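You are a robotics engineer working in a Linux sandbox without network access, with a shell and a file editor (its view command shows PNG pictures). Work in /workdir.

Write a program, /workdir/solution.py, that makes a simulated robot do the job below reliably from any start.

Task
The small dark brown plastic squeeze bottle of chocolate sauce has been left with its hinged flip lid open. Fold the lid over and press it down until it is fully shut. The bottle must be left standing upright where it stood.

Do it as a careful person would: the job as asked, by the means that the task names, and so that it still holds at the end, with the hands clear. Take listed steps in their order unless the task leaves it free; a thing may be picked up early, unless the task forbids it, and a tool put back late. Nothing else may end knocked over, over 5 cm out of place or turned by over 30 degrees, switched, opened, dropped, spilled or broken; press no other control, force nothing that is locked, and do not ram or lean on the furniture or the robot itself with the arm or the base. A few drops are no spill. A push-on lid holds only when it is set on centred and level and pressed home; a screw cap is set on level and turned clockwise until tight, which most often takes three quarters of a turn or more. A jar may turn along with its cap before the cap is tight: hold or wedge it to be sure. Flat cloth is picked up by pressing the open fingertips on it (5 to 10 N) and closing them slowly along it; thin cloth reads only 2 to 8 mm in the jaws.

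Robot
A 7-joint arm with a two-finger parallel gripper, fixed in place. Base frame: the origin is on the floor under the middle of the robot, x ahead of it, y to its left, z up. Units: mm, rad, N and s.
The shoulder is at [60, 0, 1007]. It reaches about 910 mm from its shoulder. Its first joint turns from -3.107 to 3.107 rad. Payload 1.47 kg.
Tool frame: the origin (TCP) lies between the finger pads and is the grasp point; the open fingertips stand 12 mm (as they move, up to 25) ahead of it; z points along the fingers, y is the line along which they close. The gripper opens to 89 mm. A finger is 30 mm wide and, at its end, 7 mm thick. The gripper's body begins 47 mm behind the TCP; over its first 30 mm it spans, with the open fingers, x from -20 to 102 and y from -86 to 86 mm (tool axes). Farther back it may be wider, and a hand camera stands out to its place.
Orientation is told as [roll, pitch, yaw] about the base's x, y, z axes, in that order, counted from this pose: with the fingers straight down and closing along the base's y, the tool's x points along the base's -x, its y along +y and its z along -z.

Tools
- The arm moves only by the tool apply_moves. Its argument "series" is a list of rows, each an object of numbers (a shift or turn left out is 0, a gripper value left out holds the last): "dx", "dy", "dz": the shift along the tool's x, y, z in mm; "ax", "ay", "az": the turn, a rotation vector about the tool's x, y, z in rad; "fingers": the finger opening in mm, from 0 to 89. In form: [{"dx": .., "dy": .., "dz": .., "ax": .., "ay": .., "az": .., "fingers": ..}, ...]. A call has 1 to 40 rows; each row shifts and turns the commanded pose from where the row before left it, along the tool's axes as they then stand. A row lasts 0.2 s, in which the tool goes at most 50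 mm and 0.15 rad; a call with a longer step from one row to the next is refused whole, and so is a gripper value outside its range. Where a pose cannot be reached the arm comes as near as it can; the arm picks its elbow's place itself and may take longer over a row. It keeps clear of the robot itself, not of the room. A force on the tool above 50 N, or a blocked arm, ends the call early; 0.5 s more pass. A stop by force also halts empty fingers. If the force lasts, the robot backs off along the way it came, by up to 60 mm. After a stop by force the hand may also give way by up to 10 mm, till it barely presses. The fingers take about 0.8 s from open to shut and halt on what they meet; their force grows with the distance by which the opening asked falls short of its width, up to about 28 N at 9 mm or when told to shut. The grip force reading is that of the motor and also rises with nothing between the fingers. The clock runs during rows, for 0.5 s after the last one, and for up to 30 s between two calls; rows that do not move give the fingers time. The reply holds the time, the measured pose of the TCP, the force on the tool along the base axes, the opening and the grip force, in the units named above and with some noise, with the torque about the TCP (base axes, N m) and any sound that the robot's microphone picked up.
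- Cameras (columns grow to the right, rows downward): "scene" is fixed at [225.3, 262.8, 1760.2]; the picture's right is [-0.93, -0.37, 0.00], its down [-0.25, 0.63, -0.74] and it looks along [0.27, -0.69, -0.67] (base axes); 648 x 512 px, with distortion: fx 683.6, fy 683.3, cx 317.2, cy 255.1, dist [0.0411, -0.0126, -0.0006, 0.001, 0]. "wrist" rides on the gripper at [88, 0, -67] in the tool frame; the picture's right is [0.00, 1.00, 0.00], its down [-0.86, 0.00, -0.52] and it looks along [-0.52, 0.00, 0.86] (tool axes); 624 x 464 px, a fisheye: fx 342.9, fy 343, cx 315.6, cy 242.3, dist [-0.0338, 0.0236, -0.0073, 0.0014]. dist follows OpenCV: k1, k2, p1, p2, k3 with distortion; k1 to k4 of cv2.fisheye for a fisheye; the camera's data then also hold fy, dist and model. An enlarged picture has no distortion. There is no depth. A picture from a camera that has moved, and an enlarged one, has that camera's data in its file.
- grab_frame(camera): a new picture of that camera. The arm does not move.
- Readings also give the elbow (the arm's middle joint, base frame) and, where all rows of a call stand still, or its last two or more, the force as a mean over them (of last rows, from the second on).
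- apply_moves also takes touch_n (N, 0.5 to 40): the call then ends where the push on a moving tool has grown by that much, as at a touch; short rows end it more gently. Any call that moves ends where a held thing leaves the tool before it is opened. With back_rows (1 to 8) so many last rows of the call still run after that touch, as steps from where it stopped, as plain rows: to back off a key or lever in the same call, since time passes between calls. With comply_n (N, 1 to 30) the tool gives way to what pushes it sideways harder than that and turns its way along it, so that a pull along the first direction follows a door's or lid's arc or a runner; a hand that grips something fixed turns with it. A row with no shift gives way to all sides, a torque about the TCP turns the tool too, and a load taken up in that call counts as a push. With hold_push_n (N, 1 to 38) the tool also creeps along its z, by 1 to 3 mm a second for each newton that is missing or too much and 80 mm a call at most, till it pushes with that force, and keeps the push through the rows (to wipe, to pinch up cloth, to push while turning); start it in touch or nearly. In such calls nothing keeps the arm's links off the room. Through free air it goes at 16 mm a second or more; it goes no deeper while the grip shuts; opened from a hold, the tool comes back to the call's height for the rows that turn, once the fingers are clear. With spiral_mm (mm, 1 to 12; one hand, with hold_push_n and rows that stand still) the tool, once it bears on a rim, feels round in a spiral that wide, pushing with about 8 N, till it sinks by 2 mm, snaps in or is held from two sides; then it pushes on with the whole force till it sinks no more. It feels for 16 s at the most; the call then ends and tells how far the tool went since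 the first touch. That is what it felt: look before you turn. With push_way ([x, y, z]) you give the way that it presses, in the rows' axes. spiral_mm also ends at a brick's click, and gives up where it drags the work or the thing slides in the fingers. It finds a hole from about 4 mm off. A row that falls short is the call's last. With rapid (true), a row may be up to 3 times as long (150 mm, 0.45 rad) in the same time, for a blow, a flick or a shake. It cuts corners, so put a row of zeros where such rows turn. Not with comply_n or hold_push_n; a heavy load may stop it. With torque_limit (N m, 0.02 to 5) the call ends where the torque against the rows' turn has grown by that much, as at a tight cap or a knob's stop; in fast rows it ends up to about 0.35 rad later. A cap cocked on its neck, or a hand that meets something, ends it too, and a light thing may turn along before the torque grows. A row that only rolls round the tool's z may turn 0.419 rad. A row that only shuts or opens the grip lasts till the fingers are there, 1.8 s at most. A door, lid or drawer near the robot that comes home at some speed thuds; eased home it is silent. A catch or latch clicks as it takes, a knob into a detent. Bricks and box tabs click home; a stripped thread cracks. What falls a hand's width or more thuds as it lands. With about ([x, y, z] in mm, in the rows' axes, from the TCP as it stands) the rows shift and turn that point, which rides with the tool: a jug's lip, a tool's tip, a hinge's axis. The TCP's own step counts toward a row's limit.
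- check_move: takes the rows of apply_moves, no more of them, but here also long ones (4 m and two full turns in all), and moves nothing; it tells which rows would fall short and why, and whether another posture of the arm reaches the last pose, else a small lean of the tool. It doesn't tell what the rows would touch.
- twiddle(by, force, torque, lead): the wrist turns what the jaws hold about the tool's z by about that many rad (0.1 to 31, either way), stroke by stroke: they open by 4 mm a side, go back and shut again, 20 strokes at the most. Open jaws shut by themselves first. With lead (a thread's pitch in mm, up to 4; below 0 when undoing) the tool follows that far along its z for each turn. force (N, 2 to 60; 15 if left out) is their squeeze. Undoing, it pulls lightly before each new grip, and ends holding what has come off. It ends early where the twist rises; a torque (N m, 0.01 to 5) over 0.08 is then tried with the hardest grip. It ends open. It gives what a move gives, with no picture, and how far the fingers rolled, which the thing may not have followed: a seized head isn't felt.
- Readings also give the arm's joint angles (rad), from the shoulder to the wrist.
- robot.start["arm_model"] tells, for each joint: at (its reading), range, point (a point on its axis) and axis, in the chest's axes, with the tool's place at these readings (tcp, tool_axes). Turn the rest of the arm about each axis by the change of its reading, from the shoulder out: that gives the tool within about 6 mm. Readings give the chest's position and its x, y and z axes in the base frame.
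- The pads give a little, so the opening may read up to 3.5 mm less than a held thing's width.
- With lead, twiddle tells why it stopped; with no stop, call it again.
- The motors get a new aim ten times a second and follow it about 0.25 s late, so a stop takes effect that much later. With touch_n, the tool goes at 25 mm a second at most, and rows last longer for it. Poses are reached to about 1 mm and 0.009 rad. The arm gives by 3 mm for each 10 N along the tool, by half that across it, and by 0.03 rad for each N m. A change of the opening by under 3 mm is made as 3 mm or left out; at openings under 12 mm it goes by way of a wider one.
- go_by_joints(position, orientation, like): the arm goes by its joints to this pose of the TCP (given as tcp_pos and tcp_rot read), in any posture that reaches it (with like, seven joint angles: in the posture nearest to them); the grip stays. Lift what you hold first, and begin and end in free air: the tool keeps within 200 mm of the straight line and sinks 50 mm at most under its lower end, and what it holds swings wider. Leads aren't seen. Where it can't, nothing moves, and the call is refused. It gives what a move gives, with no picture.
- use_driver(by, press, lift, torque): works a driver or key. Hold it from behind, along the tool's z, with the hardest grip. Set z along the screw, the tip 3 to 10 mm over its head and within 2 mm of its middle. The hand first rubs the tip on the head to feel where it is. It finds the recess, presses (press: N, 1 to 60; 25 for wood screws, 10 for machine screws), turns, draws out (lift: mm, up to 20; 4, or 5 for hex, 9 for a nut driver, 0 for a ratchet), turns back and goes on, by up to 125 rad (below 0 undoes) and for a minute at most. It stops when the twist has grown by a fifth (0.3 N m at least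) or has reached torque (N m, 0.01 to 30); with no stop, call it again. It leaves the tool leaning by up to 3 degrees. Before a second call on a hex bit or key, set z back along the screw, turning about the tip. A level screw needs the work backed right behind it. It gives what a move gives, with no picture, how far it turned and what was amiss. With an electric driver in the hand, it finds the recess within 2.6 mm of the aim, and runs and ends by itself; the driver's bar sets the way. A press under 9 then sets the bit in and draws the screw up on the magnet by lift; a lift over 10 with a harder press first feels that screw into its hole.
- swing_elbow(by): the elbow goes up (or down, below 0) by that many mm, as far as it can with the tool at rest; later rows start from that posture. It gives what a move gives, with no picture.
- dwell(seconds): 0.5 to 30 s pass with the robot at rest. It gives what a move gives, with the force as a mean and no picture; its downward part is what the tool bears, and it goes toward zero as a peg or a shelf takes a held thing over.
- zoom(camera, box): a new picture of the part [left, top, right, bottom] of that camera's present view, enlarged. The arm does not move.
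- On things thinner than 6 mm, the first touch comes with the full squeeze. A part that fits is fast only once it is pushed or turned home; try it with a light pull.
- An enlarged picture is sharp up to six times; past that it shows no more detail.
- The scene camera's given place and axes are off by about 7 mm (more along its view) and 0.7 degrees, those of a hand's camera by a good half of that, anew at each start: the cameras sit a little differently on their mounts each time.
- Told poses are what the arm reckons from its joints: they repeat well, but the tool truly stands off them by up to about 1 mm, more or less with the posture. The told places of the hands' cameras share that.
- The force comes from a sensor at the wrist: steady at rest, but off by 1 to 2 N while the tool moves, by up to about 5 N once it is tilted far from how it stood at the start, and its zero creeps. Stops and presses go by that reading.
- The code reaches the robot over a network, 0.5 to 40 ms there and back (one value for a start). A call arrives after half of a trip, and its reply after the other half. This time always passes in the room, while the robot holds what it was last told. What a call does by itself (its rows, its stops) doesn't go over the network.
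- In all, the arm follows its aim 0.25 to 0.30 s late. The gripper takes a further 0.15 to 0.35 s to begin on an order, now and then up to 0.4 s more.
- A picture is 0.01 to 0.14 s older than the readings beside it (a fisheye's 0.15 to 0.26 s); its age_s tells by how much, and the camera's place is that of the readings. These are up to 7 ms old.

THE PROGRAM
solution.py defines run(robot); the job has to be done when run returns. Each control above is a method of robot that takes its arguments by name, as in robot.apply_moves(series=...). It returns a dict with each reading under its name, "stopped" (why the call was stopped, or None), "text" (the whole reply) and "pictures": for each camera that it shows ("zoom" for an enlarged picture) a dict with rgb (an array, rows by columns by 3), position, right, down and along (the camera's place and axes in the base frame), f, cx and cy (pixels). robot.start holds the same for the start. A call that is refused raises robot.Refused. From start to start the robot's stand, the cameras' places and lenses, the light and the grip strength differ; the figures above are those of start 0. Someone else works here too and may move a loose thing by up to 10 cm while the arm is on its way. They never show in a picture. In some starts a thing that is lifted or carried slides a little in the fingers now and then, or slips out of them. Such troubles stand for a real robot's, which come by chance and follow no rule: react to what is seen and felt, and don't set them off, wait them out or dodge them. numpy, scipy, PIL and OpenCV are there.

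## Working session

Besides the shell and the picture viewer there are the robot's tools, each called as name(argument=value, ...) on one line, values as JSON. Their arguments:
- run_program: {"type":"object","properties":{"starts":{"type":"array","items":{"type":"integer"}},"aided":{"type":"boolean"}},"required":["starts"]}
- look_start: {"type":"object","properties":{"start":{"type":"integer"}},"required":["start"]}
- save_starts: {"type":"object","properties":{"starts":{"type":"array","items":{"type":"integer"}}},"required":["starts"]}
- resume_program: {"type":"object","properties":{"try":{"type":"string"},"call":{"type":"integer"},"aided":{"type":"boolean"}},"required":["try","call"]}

Start 0 reads:
time: 0.0
tcp_pos: [166.7, -273.4, 1300.6]
tcp_rot: [0.0, 0.0, -0.002]
ft_force: [0.0, 0.0, 0.0]
ft_torque: [0.0, 0.0, 0.0]
grip_width: 88.7
grip_force: 0.1
joint angles: [-1.108, -0.293, -0.059, 1.316, -0.021, 2.119, 1.969]
elbow: [42.0, 30.1, 1303.3]
chest position: [0.0, 0.0, 1007.1]
chest axes: [[1.0, -0.0002, 0.0], [0.0002, 1.0, 0.0], [0.0, 0.0, 1.0]]
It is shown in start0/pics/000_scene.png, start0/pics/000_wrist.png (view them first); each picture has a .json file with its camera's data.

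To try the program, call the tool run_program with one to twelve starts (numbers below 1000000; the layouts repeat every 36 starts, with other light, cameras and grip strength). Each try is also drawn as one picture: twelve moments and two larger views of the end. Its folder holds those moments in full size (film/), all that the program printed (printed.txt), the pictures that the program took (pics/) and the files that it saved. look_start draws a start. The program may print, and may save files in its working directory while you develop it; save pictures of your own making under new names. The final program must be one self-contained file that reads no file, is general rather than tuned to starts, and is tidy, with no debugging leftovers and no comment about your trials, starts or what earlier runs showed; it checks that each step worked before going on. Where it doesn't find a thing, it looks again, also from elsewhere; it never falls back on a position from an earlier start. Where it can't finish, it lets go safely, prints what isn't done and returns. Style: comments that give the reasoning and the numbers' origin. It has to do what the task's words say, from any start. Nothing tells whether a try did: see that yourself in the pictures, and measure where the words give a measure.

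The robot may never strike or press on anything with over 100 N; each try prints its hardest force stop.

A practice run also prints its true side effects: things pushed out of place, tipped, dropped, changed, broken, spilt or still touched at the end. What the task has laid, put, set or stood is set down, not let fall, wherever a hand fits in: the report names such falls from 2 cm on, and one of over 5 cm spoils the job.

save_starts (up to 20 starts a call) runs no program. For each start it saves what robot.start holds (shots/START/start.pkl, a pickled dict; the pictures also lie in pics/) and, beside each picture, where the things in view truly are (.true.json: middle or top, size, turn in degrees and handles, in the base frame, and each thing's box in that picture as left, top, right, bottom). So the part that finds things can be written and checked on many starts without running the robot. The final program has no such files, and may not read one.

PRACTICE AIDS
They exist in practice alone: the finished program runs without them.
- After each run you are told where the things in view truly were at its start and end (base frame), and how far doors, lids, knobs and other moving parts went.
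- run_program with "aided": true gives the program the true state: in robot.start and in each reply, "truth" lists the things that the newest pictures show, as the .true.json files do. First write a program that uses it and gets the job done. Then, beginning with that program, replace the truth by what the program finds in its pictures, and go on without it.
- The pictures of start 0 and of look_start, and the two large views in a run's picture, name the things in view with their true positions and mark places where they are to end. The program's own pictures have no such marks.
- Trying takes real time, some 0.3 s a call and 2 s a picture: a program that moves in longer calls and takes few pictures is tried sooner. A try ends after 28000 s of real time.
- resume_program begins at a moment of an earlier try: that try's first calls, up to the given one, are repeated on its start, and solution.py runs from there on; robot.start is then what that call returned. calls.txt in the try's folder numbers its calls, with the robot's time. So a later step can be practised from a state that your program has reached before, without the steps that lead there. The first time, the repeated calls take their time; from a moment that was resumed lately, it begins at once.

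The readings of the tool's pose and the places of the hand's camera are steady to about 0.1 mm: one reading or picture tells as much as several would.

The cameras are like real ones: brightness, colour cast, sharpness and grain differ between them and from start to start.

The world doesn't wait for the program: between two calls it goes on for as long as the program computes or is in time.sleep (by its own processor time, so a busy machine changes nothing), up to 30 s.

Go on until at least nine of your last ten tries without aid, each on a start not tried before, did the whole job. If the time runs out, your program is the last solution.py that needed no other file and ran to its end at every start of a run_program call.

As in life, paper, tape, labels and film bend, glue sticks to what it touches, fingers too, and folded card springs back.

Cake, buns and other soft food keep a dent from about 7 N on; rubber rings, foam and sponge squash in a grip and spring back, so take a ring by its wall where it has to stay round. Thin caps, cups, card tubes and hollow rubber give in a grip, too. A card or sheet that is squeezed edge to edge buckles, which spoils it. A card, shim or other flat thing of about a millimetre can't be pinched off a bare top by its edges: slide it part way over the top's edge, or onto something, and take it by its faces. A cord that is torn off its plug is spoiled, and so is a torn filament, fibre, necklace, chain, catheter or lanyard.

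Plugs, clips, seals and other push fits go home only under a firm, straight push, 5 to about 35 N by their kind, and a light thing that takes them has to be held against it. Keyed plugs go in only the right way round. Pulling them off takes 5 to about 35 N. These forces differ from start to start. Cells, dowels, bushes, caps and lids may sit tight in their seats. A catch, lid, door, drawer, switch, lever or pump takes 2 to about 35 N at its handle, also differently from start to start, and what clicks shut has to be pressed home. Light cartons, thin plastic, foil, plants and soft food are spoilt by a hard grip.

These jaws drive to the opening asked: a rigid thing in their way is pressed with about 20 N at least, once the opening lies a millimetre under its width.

```bash
cd /workdir; ls -laR . | head -50; cat start0/pics/*.json
```

```text
.:
total 16
drwxr-xr-x  4 agent agent 4096 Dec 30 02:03 .
drwxr-xr-x 22 root  root  4096 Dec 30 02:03 ..
drwxr-xr-x  2 agent agent 4096 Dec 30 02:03 pics
drwxr-xr-x  3 agent agent 4096 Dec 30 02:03 start0

./pics:
total 8
drwxr-xr-x 2 agent agent 4096 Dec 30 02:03 .
drwxr-xr-x 4 agent agent 4096 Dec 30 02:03 ..

./start0:
total 12
drwxr-xr-x 3 agent agent 4096 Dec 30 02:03 .
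drwxr-xr-x 4 agent agent 4096 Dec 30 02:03 ..
drwxr-xr-x 2 agent agent 4096 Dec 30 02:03 pics

./start0/pics:
total 932
drwxr-xr-x 2 agent agent   4096 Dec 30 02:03 .
drwxr-xr-x 3 agent agent   4096 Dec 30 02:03 ..
-rw-r--r-- 1 agent agent    275 Jan  1  1970 000_scene.json
-rw-r--r-- 1 agent agent 529714 Jan  1  1970 000_scene.png
-rw-r--r-- 1 agent agent    271 Jan  1  1970 000_wrist.json
-rw-r--r-- 1 agent agent 405068 Jan  1  1970 000_wrist.png
{"position": [225.3, 262.8, 1760.2], "right": [-0.9307, -0.3657, 0.0], "down": [-0.2466, 0.6276, -0.7384], "along": [0.2701, -0.6873, -0.6743], "f": 683.6, "cx": 317.2, "cy": 255.1, "fy": 683.3, "dist": [0.0411, -0.0126, -0.0006, 0.001, 0], "model": "radial", "age_s": 0.113}{"position": [78.7, -272.8, 1367.3], "right": [0.0017, 1.0, -0.0007], "down": [0.8561, -0.0011, 0.5168], "along": [0.5168, -0.0014, -0.8561], "f": 342.9, "cx": 315.6, "cy": 242.3, "fy": 343.0, "dist": [-0.0338, 0.0236, -0.0073, 0.0014], "model": "fisheye", "age_s": 0.19}
```

View /workdir/start0/pics/000_scene.png

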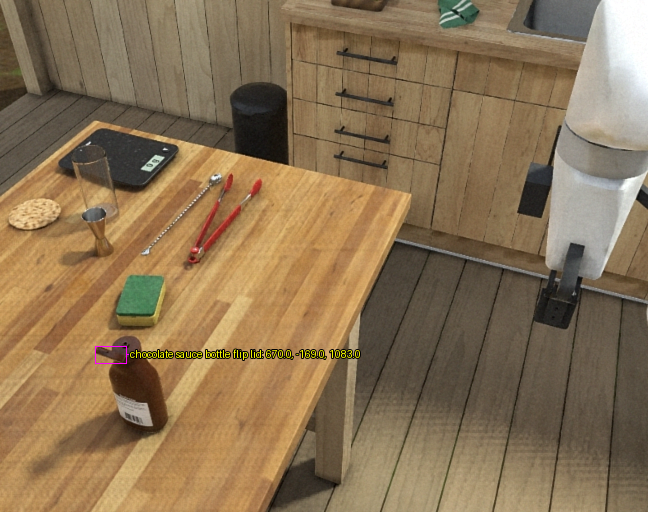

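View /workdir/start0/pics/000_wrist.png

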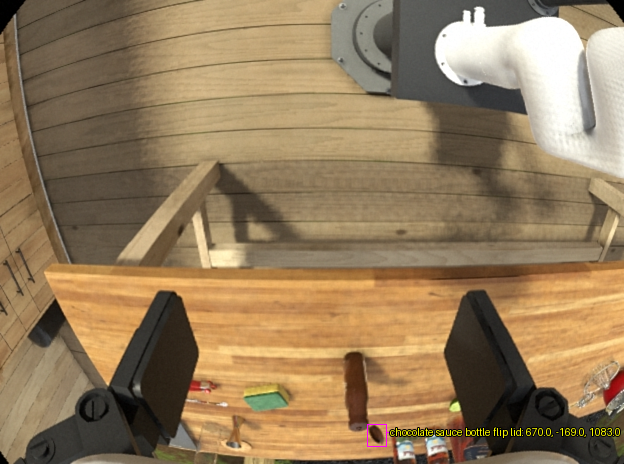

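save_starts(starts=[0,1,2,3,4,5,6,7,8,9,10,11,12,13,14,15,16,17,18,19])

```text
shots/0: start.pkl, pics/000_scene.true.json, pics/000_wrist.true.json
shots/1: start.pkl, pics/000_scene.true.json, pics/000_wrist.true.json
shots/2: start.pkl, pics/000_scene.true.json, pics/000_wrist.true.json
shots/3: start.pkl, pics/000_scene.true.json, pics/000_wrist.true.json
shots/4: start.pkl, pics/000_scene.true.json, pics/000_wrist.true.json
shots/5: start.pkl, pics/000_scene.true.json, pics/000_wrist.true.json
shots/6: start.pkl, pics/000_scene.true.json, pics/000_wrist.true.json
shots/7: start.pkl, pics/000_scene.true.json, pics/000_wrist.true.json
shots/8: start.pkl, pics/000_scene.true.json, pics/000_wrist.true.json
shots/9: start.pkl, pics/000_scene.true.json, pics/000_wrist.true.json
shots/10: start.pkl, pics/000_scene.true.json, pics/000_wrist.true.json
shots/11: start.pkl, pics/000_scene.true.json, pics/000_wrist.true.json
shots/12: start.pkl, pics/000_scene.true.json, pics/000_wrist.true.json
shots/13: start.pkl, pics/000_scene.true.json, pics/000_wrist.true.json
shots/14: start.pkl, pics/000_scene.true.json, pics/000_wrist.true.json
shots/15: start.pkl, pics/000_scene.true.json, pics/000_wrist.true.json
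shots/16: start.pkl, pics/000_scene.true.json, pics/000_wrist.true.json
shots/17: start.pkl, pics/000_scene.true.json, pics/000_wrist.true.json
shots/18: start.pkl, pics/000_scene.true.json, pics/000_wrist.true.json
shots/19: start.pkl, pics/000_scene.true.json, pics/000_wrist.true.json
```

```bash
cd /workdir; ls -R shots/0; cat shots/0/pics/*.true.json; python3 -c "
import pickle
d=pickle.load(open('shots/0/start.pkl','rb'))
for k,v in d.items():
    if k=='pictures':
        for c,p in v.items():
            print(c,{a:(b if a!='rgb' else b.shape) for a,b in p.items()})
    else: print(k,v)
"; nproc; free -g; python3 -V; pip list 2>/dev/null
```

```text
shots/0:
pics
start.pkl

shots/0/pics:
000_scene.json
000_scene.png
000_scene.true.json
000_wrist.json
000_wrist.png
000_wrist.true.json
{"time_s": 0.0, "things": [{"name": "chocolate sauce bottle flip lid", "centre": [670.0, -169.0, 1083.0], "handles": [[670.0, -161.0, 1102.0]], "moves": "turns", "axis": [-1.0, 0.0, 0.0], "pivot": [670.0, -181.0, 1067.0], "now": 120.0, "shut_open": [0.0, 150.0], "box": [95, 346, 126, 363]}]}{"time_s": 0.0, "things": [{"name": "chocolate sauce bottle flip lid", "centre": [670.0, -169.0, 1083.0], "handles": [[670.0, -161.0, 1102.0]], "moves": "turns", "axis": [-1.0, 0.0, 0.0], "pivot": [670.0, -181.0, 1067.0], "now": 120.0, "shut_open": [0.0, 150.0], "box": [367, 424, 386, 446]}]}stopped None
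text time: 0.0
tcp_pos: [166.7, -273.4, 1300.6]
tcp_rot: [0.0, 0.0, -0.002]
ft_force: [0.0, 0.0, 0.0]
ft_torque: [0.0, 0.0, 0.0]
grip_width: 88.7
grip_force: 0.1
joint angles: [-1.108, -0.293, -0.059, 1.316, -0.021, 2.119, 1.969]
elbow: [42.0, 30.1, 1303.3]
chest position: [0.0, 0.0, 1007.1]
chest axes: [[1.0, -0.0002, 0.0], [0.0002, 1.0, 0.0], [0.0, 0.0, 1.0]]
time 0.0
tcp_pos [166.7, -273.4, 1300.6]
tcp_rot [0.0, 0.0, -0.002]
ft_force [0.0, 0.0, 0.0]
ft_torque [0.0, 0.0, 0.0]
grip_width 88.7
grip_force 0.1
joint angles [-1.108, -0.293, -0.059, 1.316, -0.021, 2.119, 1.969]
elbow [42.0, 30.1, 1303.3]
chest position [0.0, 0.0, 1007.1]
chest axes [[1.0, -0.0002, 0.0], [0.0002, 1.0, 0.0], [0.0, 0.0, 1.0]]
scene {'position': array([ 225.3,  262.8, 1760.2]), 'right': array([-0.9307, -0.3657,  0.    ]), 'down': array([-0.2466,  0.6276, -0.7384]), 'along': array([ 0.2701, -0.6873, -0.6743]), 'f': 683.6, 'cx': 317.2, 'cy': 255.1, 'fy': 683.3, 'dist': array([ 0.0411, -0.0126, -0.0006,  0.001 ,  0.    ]), 'model': 'radial', 'age_s': 0.113, 'rgb': (512, 648, 3)}
wrist {'position': array([  78.7, -272.8, 1367.3]), 'right': array([ 1.7e-03,  1.0e+00, -7.0e-04]), 'down': array([ 0.8561, -0.0011,  0.5168]), 'along': array([ 0.5168, -0.0014, -0.8561]), 'f': 342.9, 'cx': 315.6, 'cy': 242.3, 'fy': 343.0, 'dist': array([-0.0338,  0.0236, -0.0073,  0.0014]), 'model': 'fisheye', 'age_s': 0.19, 'rgb': (464, 624, 3)}
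arm_model {'at': [-1.10759, -0.29391, -0.05917, 1.31563, -0.02007, 2.11953, 1.96838], 'range': [[-3.05433, 3.05433], [-2.02458, 2.05949], [-3.05433, 3.05433], [-0.05236, 3.15905], [-3.05433, 3.05433], [-1.65806, 3.10669], [-3.05433, 3.05433]], 'point': [[60.0, 0.0, 0.0], [60.0, 0.0, 0.0], [22.1, 75.9, 280.4], [41.7, 29.7, 295.6], [137.4, -203.3, 540.3], [137.4, -203.3, 540.3], [166.7, -273.4, 443.3]], 'axis': [[0.0, 0.0, 1.0], [0.8947, 0.4468, 0.0], [-0.1294, 0.2591, 0.9571], [0.9184, 0.3953, 0.0171], [0.3292, -0.7873, 0.5214], [0.9226, 0.3857, 0.0], [-0.0001, 0.0002, -1.0]], 'slides': [False, False, False, False, False, False, False], 'tcp': [166.7, -273.4, 293.5], 'tool_axes': [[-1.0, 0.0016, 0.0001], [0.0016, 1.0, 0.0002], [-0.0001, 0.0002, -1.0]]}
2
               total        used        free      shared  buff/cache   available
Mem:               3           0           3           0           0           3
Swap:              0           0           0
Python 3.13.15
```

save_starts(starts=[20,21,22,23,24,25,26,27,28,29,30,31,32,33,34,35])

```text
shots/20: start.pkl, pics/000_scene.true.json, pics/000_wrist.true.json
shots/21: start.pkl, pics/000_scene.true.json, pics/000_wrist.true.json
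shots/22: start.pkl, pics/000_scene.true.json, pics/000_wrist.true.json
shots/23: start.pkl, pics/000_scene.true.json, pics/000_wrist.true.json
shots/24: start.pkl, pics/000_scene.true.json, pics/000_wrist.true.json
shots/25: start.pkl, pics/000_scene.true.json, pics/000_wrist.true.json
shots/26: start.pkl, pics/000_scene.true.json, pics/000_wrist.true.json
shots/27: start.pkl, pics/000_scene.true.json, pics/000_wrist.true.json
shots/28: start.pkl, pics/000_scene.true.json, pics/000_wrist.true.json
shots/29: start.pkl, pics/000_scene.true.json, pics/000_wrist.true.json
shots/30: start.pkl, pics/000_scene.true.json, pics/000_wrist.true.json
shots/31: start.pkl, pics/000_scene.true.json, pics/000_wrist.true.json
shots/32: start.pkl, pics/000_scene.true.json, pics/000_wrist.true.json
shots/33: start.pkl, pics/000_scene.true.json, pics/000_wrist.true.json
shots/34: start.pkl, pics/000_scene.true.json, pics/000_wrist.true.json
shots/35: start.pkl, pics/000_scene.true.json, pics/000_wrist.true.json
```

```bash
cd /workdir; python3 -c "
import pickle,json
for s in range(36):
    d=pickle.load(open(f'shots/{s}/start.pkl','rb'))
    t=json.load(open(f'shots/{s}/pics/000_scene.true.json'))['things']
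    w=json.load(open(f'shots/{s}/pics/000_wrist.true.json'))['things']
    P=d['pictures'] if 'pictures' in d else d
    print(s,d['tcp_pos'],d['chest position'],P['scene']['position'],P['scene']['rgb'].shape,P['wrist']['rgb'].shape,len(t),len(w))
    for x in (t or w): print('     ',{k:v for k,v in x.items() if k not in('name','moves')})
"
python3 -c "
from PIL import Image
for k in range(3):
    M=Image.new('RGB',(648*3,512*4))
    for i in range(12):
        M.paste(Image.open(f'shots/{k*12+i}/pics/000_scene.png'),(648*(i%3),512*(i//3)))
    M.save(f'pics/m{k}.png')
"
```

```text
0 [166.7, -273.4, 1300.6] [0.0, 0.0, 1007.1] [ 225.3  262.8 1760.2] (512, 648, 3) (464, 624, 3) 1 1
      {'centre': [670.0, -169.0, 1083.0], 'handles': [[670.0, -161.0, 1102.0]], 'axis': [-1.0, 0.0, 0.0], 'pivot': [670.0, -181.0, 1067.0], 'now': 120.0, 'shut_open': [0.0, 150.0], 'box': [95, 346, 126, 363]}
1 [374.1, -32.4, 1237.9] [0.0, -0.2, 1007.1] [ 798.9  150.2 1754.2] (512, 648, 3) (464, 624, 3) 1 1
      {'centre': [670.0, -219.0, 1083.0], 'handles': [[670.0, -211.0, 1102.0]], 'axis': [-1.0, 0.0, 0.0], 'pivot': [670.0, -231.0, 1067.0], 'now': 120.0, 'shut_open': [0.0, 150.0], 'box': [172, 345, 206, 372]}
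2 [456.3, 79.5, 1213.4] [-0.1, -0.0, 1006.8] [ 936.5  253.1 1615.3] (512, 648, 3) (464, 624, 3) 2 2
      {'centre': [620.0, -119.0, 1083.0], 'handles': [[620.0, -111.0, 1102.0]], 'axis': [-1.0, 0.0, 0.0], 'pivot': [620.0, -131.0, 1067.0], 'now': 120.0, 'shut_open': [0.0, 150.0], 'box': [201, 381, 234, 414]}
      {'centre': [620.0, -150.0, 983.0], 'size': [72.0, 46.0, 166.0], 'yaw': 0.0, 'tilt': 0, 'foot_top_z': [900.0, 1066.0], 'box': [174, 382, 240, 513]}
3 [315.7, 53.5, 1306.8] [-0.0, 0.0, 1007.0] [ 564.3  450.  1618.2] (512, 648, 3) (464, 624, 3) 1 1
      {'centre': [620.0, -219.0, 1083.0], 'handles': [[620.0, -211.0, 1102.0]], 'axis': [-1.0, 0.0, 0.0], 'pivot': [620.0, -231.0, 1067.0], 'now': 120.0, 'shut_open': [0.0, 150.0], 'box': [146, 352, 177, 371]}
4 [294.6, 125.7, 1318.8] [-0.1, -0.1, 1006.9] [ 898.7  219.6 1712.8] (512, 648, 3) (464, 624, 3) 1 1
      {'centre': [620.0, -169.0, 1083.0], 'handles': [[620.0, -161.0, 1102.0]], 'axis': [-1.0, 0.0, 0.0], 'pivot': [620.0, -181.0, 1067.0], 'now': 120.0, 'shut_open': [0.0, 150.0], 'box': [126, 366, 158, 398]}
5 [376.8, -268.2, 1213.1] [-0.0, 0.1, 1007.0] [1074.  -136.2 1552.2] (512, 648, 3) (464, 624, 3) 2 2
      {'centre': [670.0, -168.0, 1083.0], 'handles': [[670.0, -161.0, 1102.0]], 'axis': [-1.0, 0.0, 0.0], 'pivot': [670.0, -181.0, 1067.0], 'now': 120.0, 'shut_open': [0.0, 150.0], 'box': [294, 414, 325, 461]}
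      {'centre': [670.0, -200.0, 983.0], 'size': [72.0, 46.0, 166.0], 'yaw': 0.0, 'tilt': 0, 'foot_top_z': [900.0, 1066.0], 'box': [251, 433, 304, 519]}
6 [383.4, 81.6, 1246.2] [-0.1, 0.0, 1007.0] [ 847.6  175.4 1785.4] (512, 648, 3) (464, 624, 3) 1 1
      {'centre': [670.0, -219.0, 1083.0], 'handles': [[670.0, -211.0, 1102.0]], 'axis': [-1.0, 0.0, 0.0], 'pivot': [670.0, -231.0, 1067.0], 'now': 120.0, 'shut_open': [0.0, 150.0], 'box': [146, 352, 177, 379]}
7 [239.6, -212.8, 1273.0] [-0.1, 0.2, 1007.0] [1086.8  -87.5 2006.6] (512, 648, 3) (464, 624, 3) 1 1
      {'centre': [620.0, -119.0, 1083.0], 'handles': [[620.0, -111.0, 1102.0]], 'axis': [-1.0, 0.0, 0.0], 'pivot': [620.0, -131.0, 1067.0], 'now': 120.0, 'shut_open': [0.0, 150.0], 'box': [307, 380, 325, 407]}
8 [441.5, -138.7, 1213.1] [0.1, 0.1, 1007.0] [ 270.1 -600.6 1649.4] (512, 648, 3) (464, 624, 3) 2 2
      {'centre': [620.0, -219.0, 1083.0], 'handles': [[620.0, -211.0, 1102.0]], 'axis': [-1.0, 0.0, 0.0], 'pivot': [620.0, -231.0, 1067.0], 'now': 120.0, 'shut_open': [0.0, 150.0], 'box': [399, 324, 432, 363]}
      {'centre': [620.0, -250.0, 983.0], 'size': [72.0, 46.0, 166.0], 'yaw': 0.0, 'tilt': 0, 'foot_top_z': [900.0, 1066.0], 'box': [389, 361, 456, 481]}
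9 [292.5, 130.8, 1276.4] [0.2, 0.0, 1007.1] [ 958.1  277.  1616.6] (512, 648, 3) (464, 624, 3) 1 1
      {'centre': [620.0, -169.0, 1083.0], 'handles': [[620.0, -161.0, 1102.0]], 'axis': [-1.0, 0.0, 0.0], 'pivot': [620.0, -181.0, 1067.0], 'now': 120.0, 'shut_open': [0.0, 150.0], 'box': [128, 365, 161, 396]}
10 [351.5, -175.9, 1277.0] [-0.0, 0.0, 1007.0] [1010.9  126.9 1542.5] (512, 648, 3) (464, 624, 3) 2 2
      {'centre': [670.0, -169.0, 1083.0], 'handles': [[670.0, -161.0, 1102.0]], 'axis': [-1.0, 0.0, 0.0], 'pivot': [670.0, -181.0, 1067.0], 'now': 120.0, 'shut_open': [0.0, 150.0], 'box': [232, 395, 267, 432]}
      {'centre': [670.0, -200.0, 983.0], 'size': [72.0, 46.0, 166.0], 'yaw': 0.0, 'tilt': 0, 'foot_top_z': [900.0, 1066.0], 'box': [197, 400, 264, 519]}
11 [214.7, -310.4, 1213.6] [0.0, -0.3, 1006.9] [ 489.3  368.9 1615.6] (512, 648, 3) (464, 624, 3) 1 1
      {'centre': [670.0, -219.0, 1083.0], 'handles': [[670.0, -211.0, 1102.0]], 'axis': [-1.0, 0.0, 0.0], 'pivot': [670.0, -231.0, 1067.0], 'now': 120.0, 'shut_open': [0.0, 150.0], 'box': [127, 368, 163, 386]}
12 [211.7, -240.6, 1288.9] [0.1, 0.1, 1006.9] [ 277.8  240.7 1769.5] (512, 648, 3) (464, 624, 3) 1 1
      {'centre': [620.0, -119.0, 1083.0], 'handles': [[620.0, -111.0, 1102.0]], 'axis': [-1.0, 0.0, 0.0], 'pivot': [620.0, -131.0, 1067.0], 'now': 120.0, 'shut_open': [0.0, 150.0], 'box': [136, 331, 169, 348]}
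13 [378.1, -100.9, 1245.2] [0.0, 0.0, 1007.2] [ 787.9 -422.6 1740. ] (512, 648, 3) (464, 624, 3) 2 2
      {'centre': [620.0, -218.0, 1083.0], 'handles': [[620.0, -211.0, 1102.0]], 'axis': [-1.0, 0.0, 0.0], 'pivot': [620.0, -231.0, 1067.0], 'now': 120.0, 'shut_open': [0.0, 150.0], 'box': [351, 394, 386, 433]}
      {'centre': [620.0, -250.0, 983.0], 'size': [72.0, 46.0, 166.0], 'yaw': 0.0, 'tilt': 0, 'foot_top_z': [900.0, 1066.0], 'box': [314, 420, 373, 514]}
14 [380.6, -92.4, 1255.3] [0.0, -0.1, 1007.1] [ 994.8 -282.9 1594.3] (512, 648, 3) (464, 624, 3) 2 2
      {'centre': [620.0, -168.0, 1083.0], 'handles': [[620.0, -161.0, 1102.0]], 'axis': [-1.0, 0.0, 0.0], 'pivot': [620.0, -181.0, 1067.0], 'now': 120.0, 'shut_open': [0.0, 150.0], 'box': [337, 406, 368, 450]}
      {'centre': [620.0, -200.0, 983.0], 'size': [72.0, 46.0, 166.0], 'yaw': 0.0, 'tilt': 0, 'foot_top_z': [900.0, 1066.0], 'box': [293, 429, 346, 519]}
15 [372.8, -206.6, 1213.2] [0.0, 0.2, 1007.0] [ 976.5 -451.4 1582. ] (512, 648, 3) (464, 624, 3) 2 2
      {'centre': [670.0, -169.0, 1083.0], 'handles': [[670.0, -161.0, 1102.0]], 'axis': [-1.0, 0.0, 0.0], 'pivot': [670.0, -181.0, 1067.0], 'now': 120.0, 'shut_open': [0.0, 150.0], 'box': [376, 385, 413, 430]}
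      {'centre': [670.0, -200.0, 983.0], 'size': [72.0, 46.0, 166.0], 'yaw': 0.0, 'tilt': 0, 'foot_top_z': [900.0, 1066.0], 'box': [329, 418, 395, 519]}
16 [319.4, 23.7, 1322.4] [-0.1, -0.1, 1006.9] [ 879.9   61.8 1781.2] (512, 648, 3) (464, 624, 3) 1 1
      {'centre': [670.0, -219.0, 1083.0], 'handles': [[670.0, -211.0, 1102.0]], 'axis': [-1.0, 0.0, 0.0], 'pivot': [670.0, -231.0, 1067.0], 'now': 120.0, 'shut_open': [0.0, 150.0], 'box': [171, 386, 199, 419]}
17 [298.0, 118.0, 1322.1] [-0.1, 0.1, 1007.1] [ 917.1  -36.4 1742.6] (512, 648, 3) (464, 624, 3) 1 1
      {'centre': [620.0, -119.0, 1083.0], 'handles': [[620.0, -111.0, 1102.0]], 'axis': [-1.0, 0.0, 0.0], 'pivot': [620.0, -131.0, 1067.0], 'now': 120.0, 'shut_open': [0.0, 150.0], 'box': [236, 428, 261, 467]}
18 [255.9, -296.5, 1260.8] [0.2, -0.1, 1006.9] [ 734.4 -605.8 1679. ] (512, 648, 3) (464, 624, 3) 1 1
      {'centre': [620.0, -218.0, 1083.0], 'handles': [[620.0, -211.0, 1102.0]], 'axis': [-1.0, 0.0, 0.0], 'pivot': [620.0, -231.0, 1067.0], 'now': 120.0, 'shut_open': [0.0, 150.0], 'box': [439, 378, 477, 420]}
19 [200.5, -250.4, 1264.4] [-0.1, -0.0, 1007.0] [ 684.7 -604.9 1687.3] (512, 648, 3) (464, 624, 3) 1 1
      {'centre': [620.0, -169.0, 1083.0], 'handles': [[620.0, -161.0, 1102.0]], 'axis': [-1.0, 0.0, 0.0], 'pivot': [620.0, -181.0, 1067.0], 'now': 120.0, 'shut_open': [0.0, 150.0], 'box': [460, 361, 498, 402]}
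20 [319.9, 20.3, 1314.5] [-0.2, 0.0, 1006.9] [  55.6 -554.6 1567.7] (512, 648, 3) (464, 624, 3) 1 1
      {'centre': [670.0, -219.0, 1083.0], 'handles': [[670.0, -211.0, 1102.0]], 'axis': [-1.0, 0.0, 0.0], 'pivot': [670.0, -231.0, 1067.0], 'now': 120.0, 'shut_open': [0.0, 150.0], 'box': [473, 338, 499, 374]}
21 [258.5, -189.3, 1299.1] [0.1, 0.1, 1007.0] [ 568.6 -545.4 1725. ] (512, 648, 3) (464, 624, 3) 1 1
      {'centre': [620.0, -119.0, 1083.0], 'handles': [[620.0, -111.0, 1102.0]], 'axis': [-1.0, 0.0, 0.0], 'pivot': [620.0, -131.0, 1067.0], 'now': 120.0, 'shut_open': [0.0, 150.0], 'box': [460, 339, 497, 376]}
22 [335.9, -201.5, 1238.1] [0.1, 0.0, 1007.0] [ 628.   329.3 1573.3] (512, 648, 3) (464, 624, 3) 2 2
      {'centre': [620.0, -219.0, 1083.0], 'handles': [[620.0, -211.0, 1102.0]], 'axis': [-1.0, 0.0, 0.0], 'pivot': [620.0, -231.0, 1067.0], 'now': 120.0, 'shut_open': [0.0, 150.0], 'box': [172, 378, 210, 400]}
      {'centre': [620.0, -250.0, 983.0], 'size': [72.0, 46.0, 166.0], 'yaw': 0.0, 'tilt': 0, 'foot_top_z': [900.0, 1066.0], 'box': [163, 370, 234, 501]}
23 [384.8, -72.6, 1252.1] [0.2, -0.1, 1007.0] [ 658.6 -546.2 1688.1] (512, 648, 3) (464, 624, 3) 2 2
      {'centre': [620.0, -168.0, 1083.0], 'handles': [[620.0, -161.0, 1102.0]], 'axis': [-1.0, 0.0, 0.0], 'pivot': [620.0, -181.0, 1067.0], 'now': 120.0, 'shut_open': [0.0, 150.0], 'box': [400, 346, 439, 387]}
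      {'centre': [620.0, -200.0, 983.0], 'size': [72.0, 46.0, 166.0], 'yaw': 0.0, 'tilt': 0, 'foot_top_z': [900.0, 1066.0], 'box': [365, 386, 438, 492]}
24 [299.0, -115.6, 1277.4] [-0.0, 0.2, 1007.0] [ 343.2 -573.7 1675.9] (512, 648, 3) (464, 624, 3) 2 2
      {'centre': [620.0, -119.0, 1083.0], 'handles': [[620.0, -111.0, 1102.0]], 'axis': [-1.0, 0.0, 0.0], 'pivot': [620.0, -131.0, 1067.0], 'now': 120.0, 'shut_open': [0.0, 150.0], 'box': [436, 316, 470, 353]}
      {'centre': [620.0, -150.0, 983.0], 'size': [72.0, 46.0, 166.0], 'yaw': 0.0, 'tilt': 0, 'foot_top_z': [900.0, 1066.0], 'box': [416, 353, 485, 464]}
25 [341.4, -205.2, 1242.2] [0.2, -0.1, 1007.0] [ 840.3 -346.2 1737.8] (512, 648, 3) (464, 624, 3) 2 2
      {'centre': [620.0, -219.0, 1083.0], 'handles': [[620.0, -211.0, 1102.0]], 'axis': [-1.0, 0.0, 0.0], 'pivot': [620.0, -231.0, 1067.0], 'now': 120.0, 'shut_open': [0.0, 150.0], 'box': [321, 389, 350, 428]}
      {'centre': [620.0, -250.0, 983.0], 'size': [72.0, 46.0, 166.0], 'yaw': 0.0, 'tilt': 0, 'foot_top_z': [900.0, 1066.0], 'box': [283, 408, 333, 504]}
26 [292.1, -130.9, 1322.4] [0.0, 0.1, 1006.8] [ 142.7 -541.  1657.8] (512, 648, 3) (464, 624, 3) 1 1
      {'centre': [620.0, -168.0, 1083.0], 'handles': [[620.0, -161.0, 1102.0]], 'axis': [-1.0, 0.0, 0.0], 'pivot': [620.0, -181.0, 1067.0], 'now': 120.0, 'shut_open': [0.0, 150.0], 'box': [422, 320, 452, 357]}
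27 [298.5, 114.2, 1292.7] [0.0, -0.1, 1006.9] [ 851.4  172.7 1755.6] (512, 648, 3) (464, 624, 3) 1 1
      {'centre': [620.0, -119.0, 1083.0], 'handles': [[620.0, -111.0, 1102.0]], 'axis': [-1.0, 0.0, 0.0], 'pivot': [620.0, -131.0, 1067.0], 'now': 120.0, 'shut_open': [0.0, 150.0], 'box': [181, 366, 210, 399]}
28 [206.2, -394.5, 1213.1] [0.1, -0.1, 1007.1] [ 735.2  177.1 1651. ] (512, 648, 3) (464, 624, 3) 1 1
      {'centre': [620.0, -218.0, 1083.0], 'handles': [[620.0, -211.0, 1102.0]], 'axis': [-1.0, 0.0, 0.0], 'pivot': [620.0, -231.0, 1067.0], 'now': 120.0, 'shut_open': [0.0, 150.0], 'box': [183, 400, 224, 428]}
29 [344.9, -308.6, 1212.9] [0.1, -0.1, 1007.0] [ 830.2  -39.4 1728.2] (512, 648, 3) (464, 624, 3) 2 2
      {'centre': [620.0, -169.0, 1083.0], 'handles': [[620.0, -161.0, 1102.0]], 'axis': [-1.0, 0.0, 0.0], 'pivot': [620.0, -181.0, 1067.0], 'now': 120.0, 'shut_open': [0.0, 150.0], 'box': [248, 381, 277, 418]}
      {'centre': [620.0, -200.0, 983.0], 'size': [72.0, 46.0, 166.0], 'yaw': 0.0, 'tilt': 0, 'foot_top_z': [900.0, 1066.0], 'box': [216, 378, 271, 474]}
30 [384.9, -73.5, 1212.7] [0.0, 0.0, 1007.1] [ 852.9 -309.9 1743.2] (512, 648, 3) (464, 624, 3) 2 2
      {'centre': [620.0, -219.0, 1083.0], 'handles': [[620.0, -211.0, 1102.0]], 'axis': [-1.0, 0.0, 0.0], 'pivot': [620.0, -231.0, 1067.0], 'now': 120.0, 'shut_open': [0.0, 150.0], 'box': [315, 397, 344, 437]}
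      {'centre': [620.0, -250.0, 983.0], 'size': [72.0, 46.0, 166.0], 'yaw': 0.0, 'tilt': 0, 'foot_top_z': [900.0, 1066.0], 'box': [278, 415, 326, 510]}
31 [342.4, 167.6, 1212.7] [0.1, -0.1, 1007.1] [ 725.   438.6 1704.3] (512, 648, 3) (464, 624, 3) 1 1
      {'centre': [620.0, -169.0, 1083.0], 'handles': [[620.0, -161.0, 1102.0]], 'axis': [-1.0, 0.0, 0.0], 'pivot': [620.0, -181.0, 1067.0], 'now': 120.0, 'shut_open': [0.0, 150.0], 'box': [132, 343, 165, 363]}
32 [309.8, -81.8, 1290.7] [-0.1, -0.1, 1007.0] [ 656.3  367.  1577.2] (512, 648, 3) (464, 624, 3) 1 1
      {'centre': [620.0, -169.0, 1083.0], 'handles': [[620.0, -161.0, 1102.0]], 'axis': [-1.0, 0.0, 0.0], 'pivot': [620.0, -181.0, 1067.0], 'now': 120.0, 'shut_open': [0.0, 150.0], 'box': [142, 376, 181, 398]}
33 [217.7, -235.4, 1308.8] [-0.0, -0.2, 1007.0] [ 491.6 -588.9 1756. ] (512, 648, 3) (464, 624, 3) 1 1
      {'centre': [620.0, -169.0, 1083.0], 'handles': [[620.0, -161.0, 1102.0]], 'axis': [-1.0, 0.0, 0.0], 'pivot': [620.0, -181.0, 1067.0], 'now': 120.0, 'shut_open': [0.0, 150.0], 'box': [480, 321, 516, 356]}
34 [315.7, -54.0, 1293.3] [-0.2, 0.0, 1007.1] [ 959.3  134.1 1568.1] (512, 648, 3) (464, 624, 3) 1 1
      {'centre': [620.0, -169.0, 1083.0], 'handles': [[620.0, -161.0, 1102.0]], 'axis': [-1.0, 0.0, 0.0], 'pivot': [620.0, -181.0, 1067.0], 'now': 120.0, 'shut_open': [0.0, 150.0], 'box': [208, 395, 243, 433]}
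35 [286.2, 144.2, 1283.9] [-0.0, -0.1, 1006.9] [ 784.9  316.3 1753.8] (512, 648, 3) (464, 624, 3) 1 1
      {'centre': [620.0, -169.0, 1083.0], 'handles': [[620.0, -161.0, 1102.0]], 'axis': [-1.0, 0.0, 0.0], 'pivot': [620.0, -181.0, 1067.0], 'now': 120.0, 'shut_open': [0.0, 150.0], 'box': [117, 356, 149, 382]}
```

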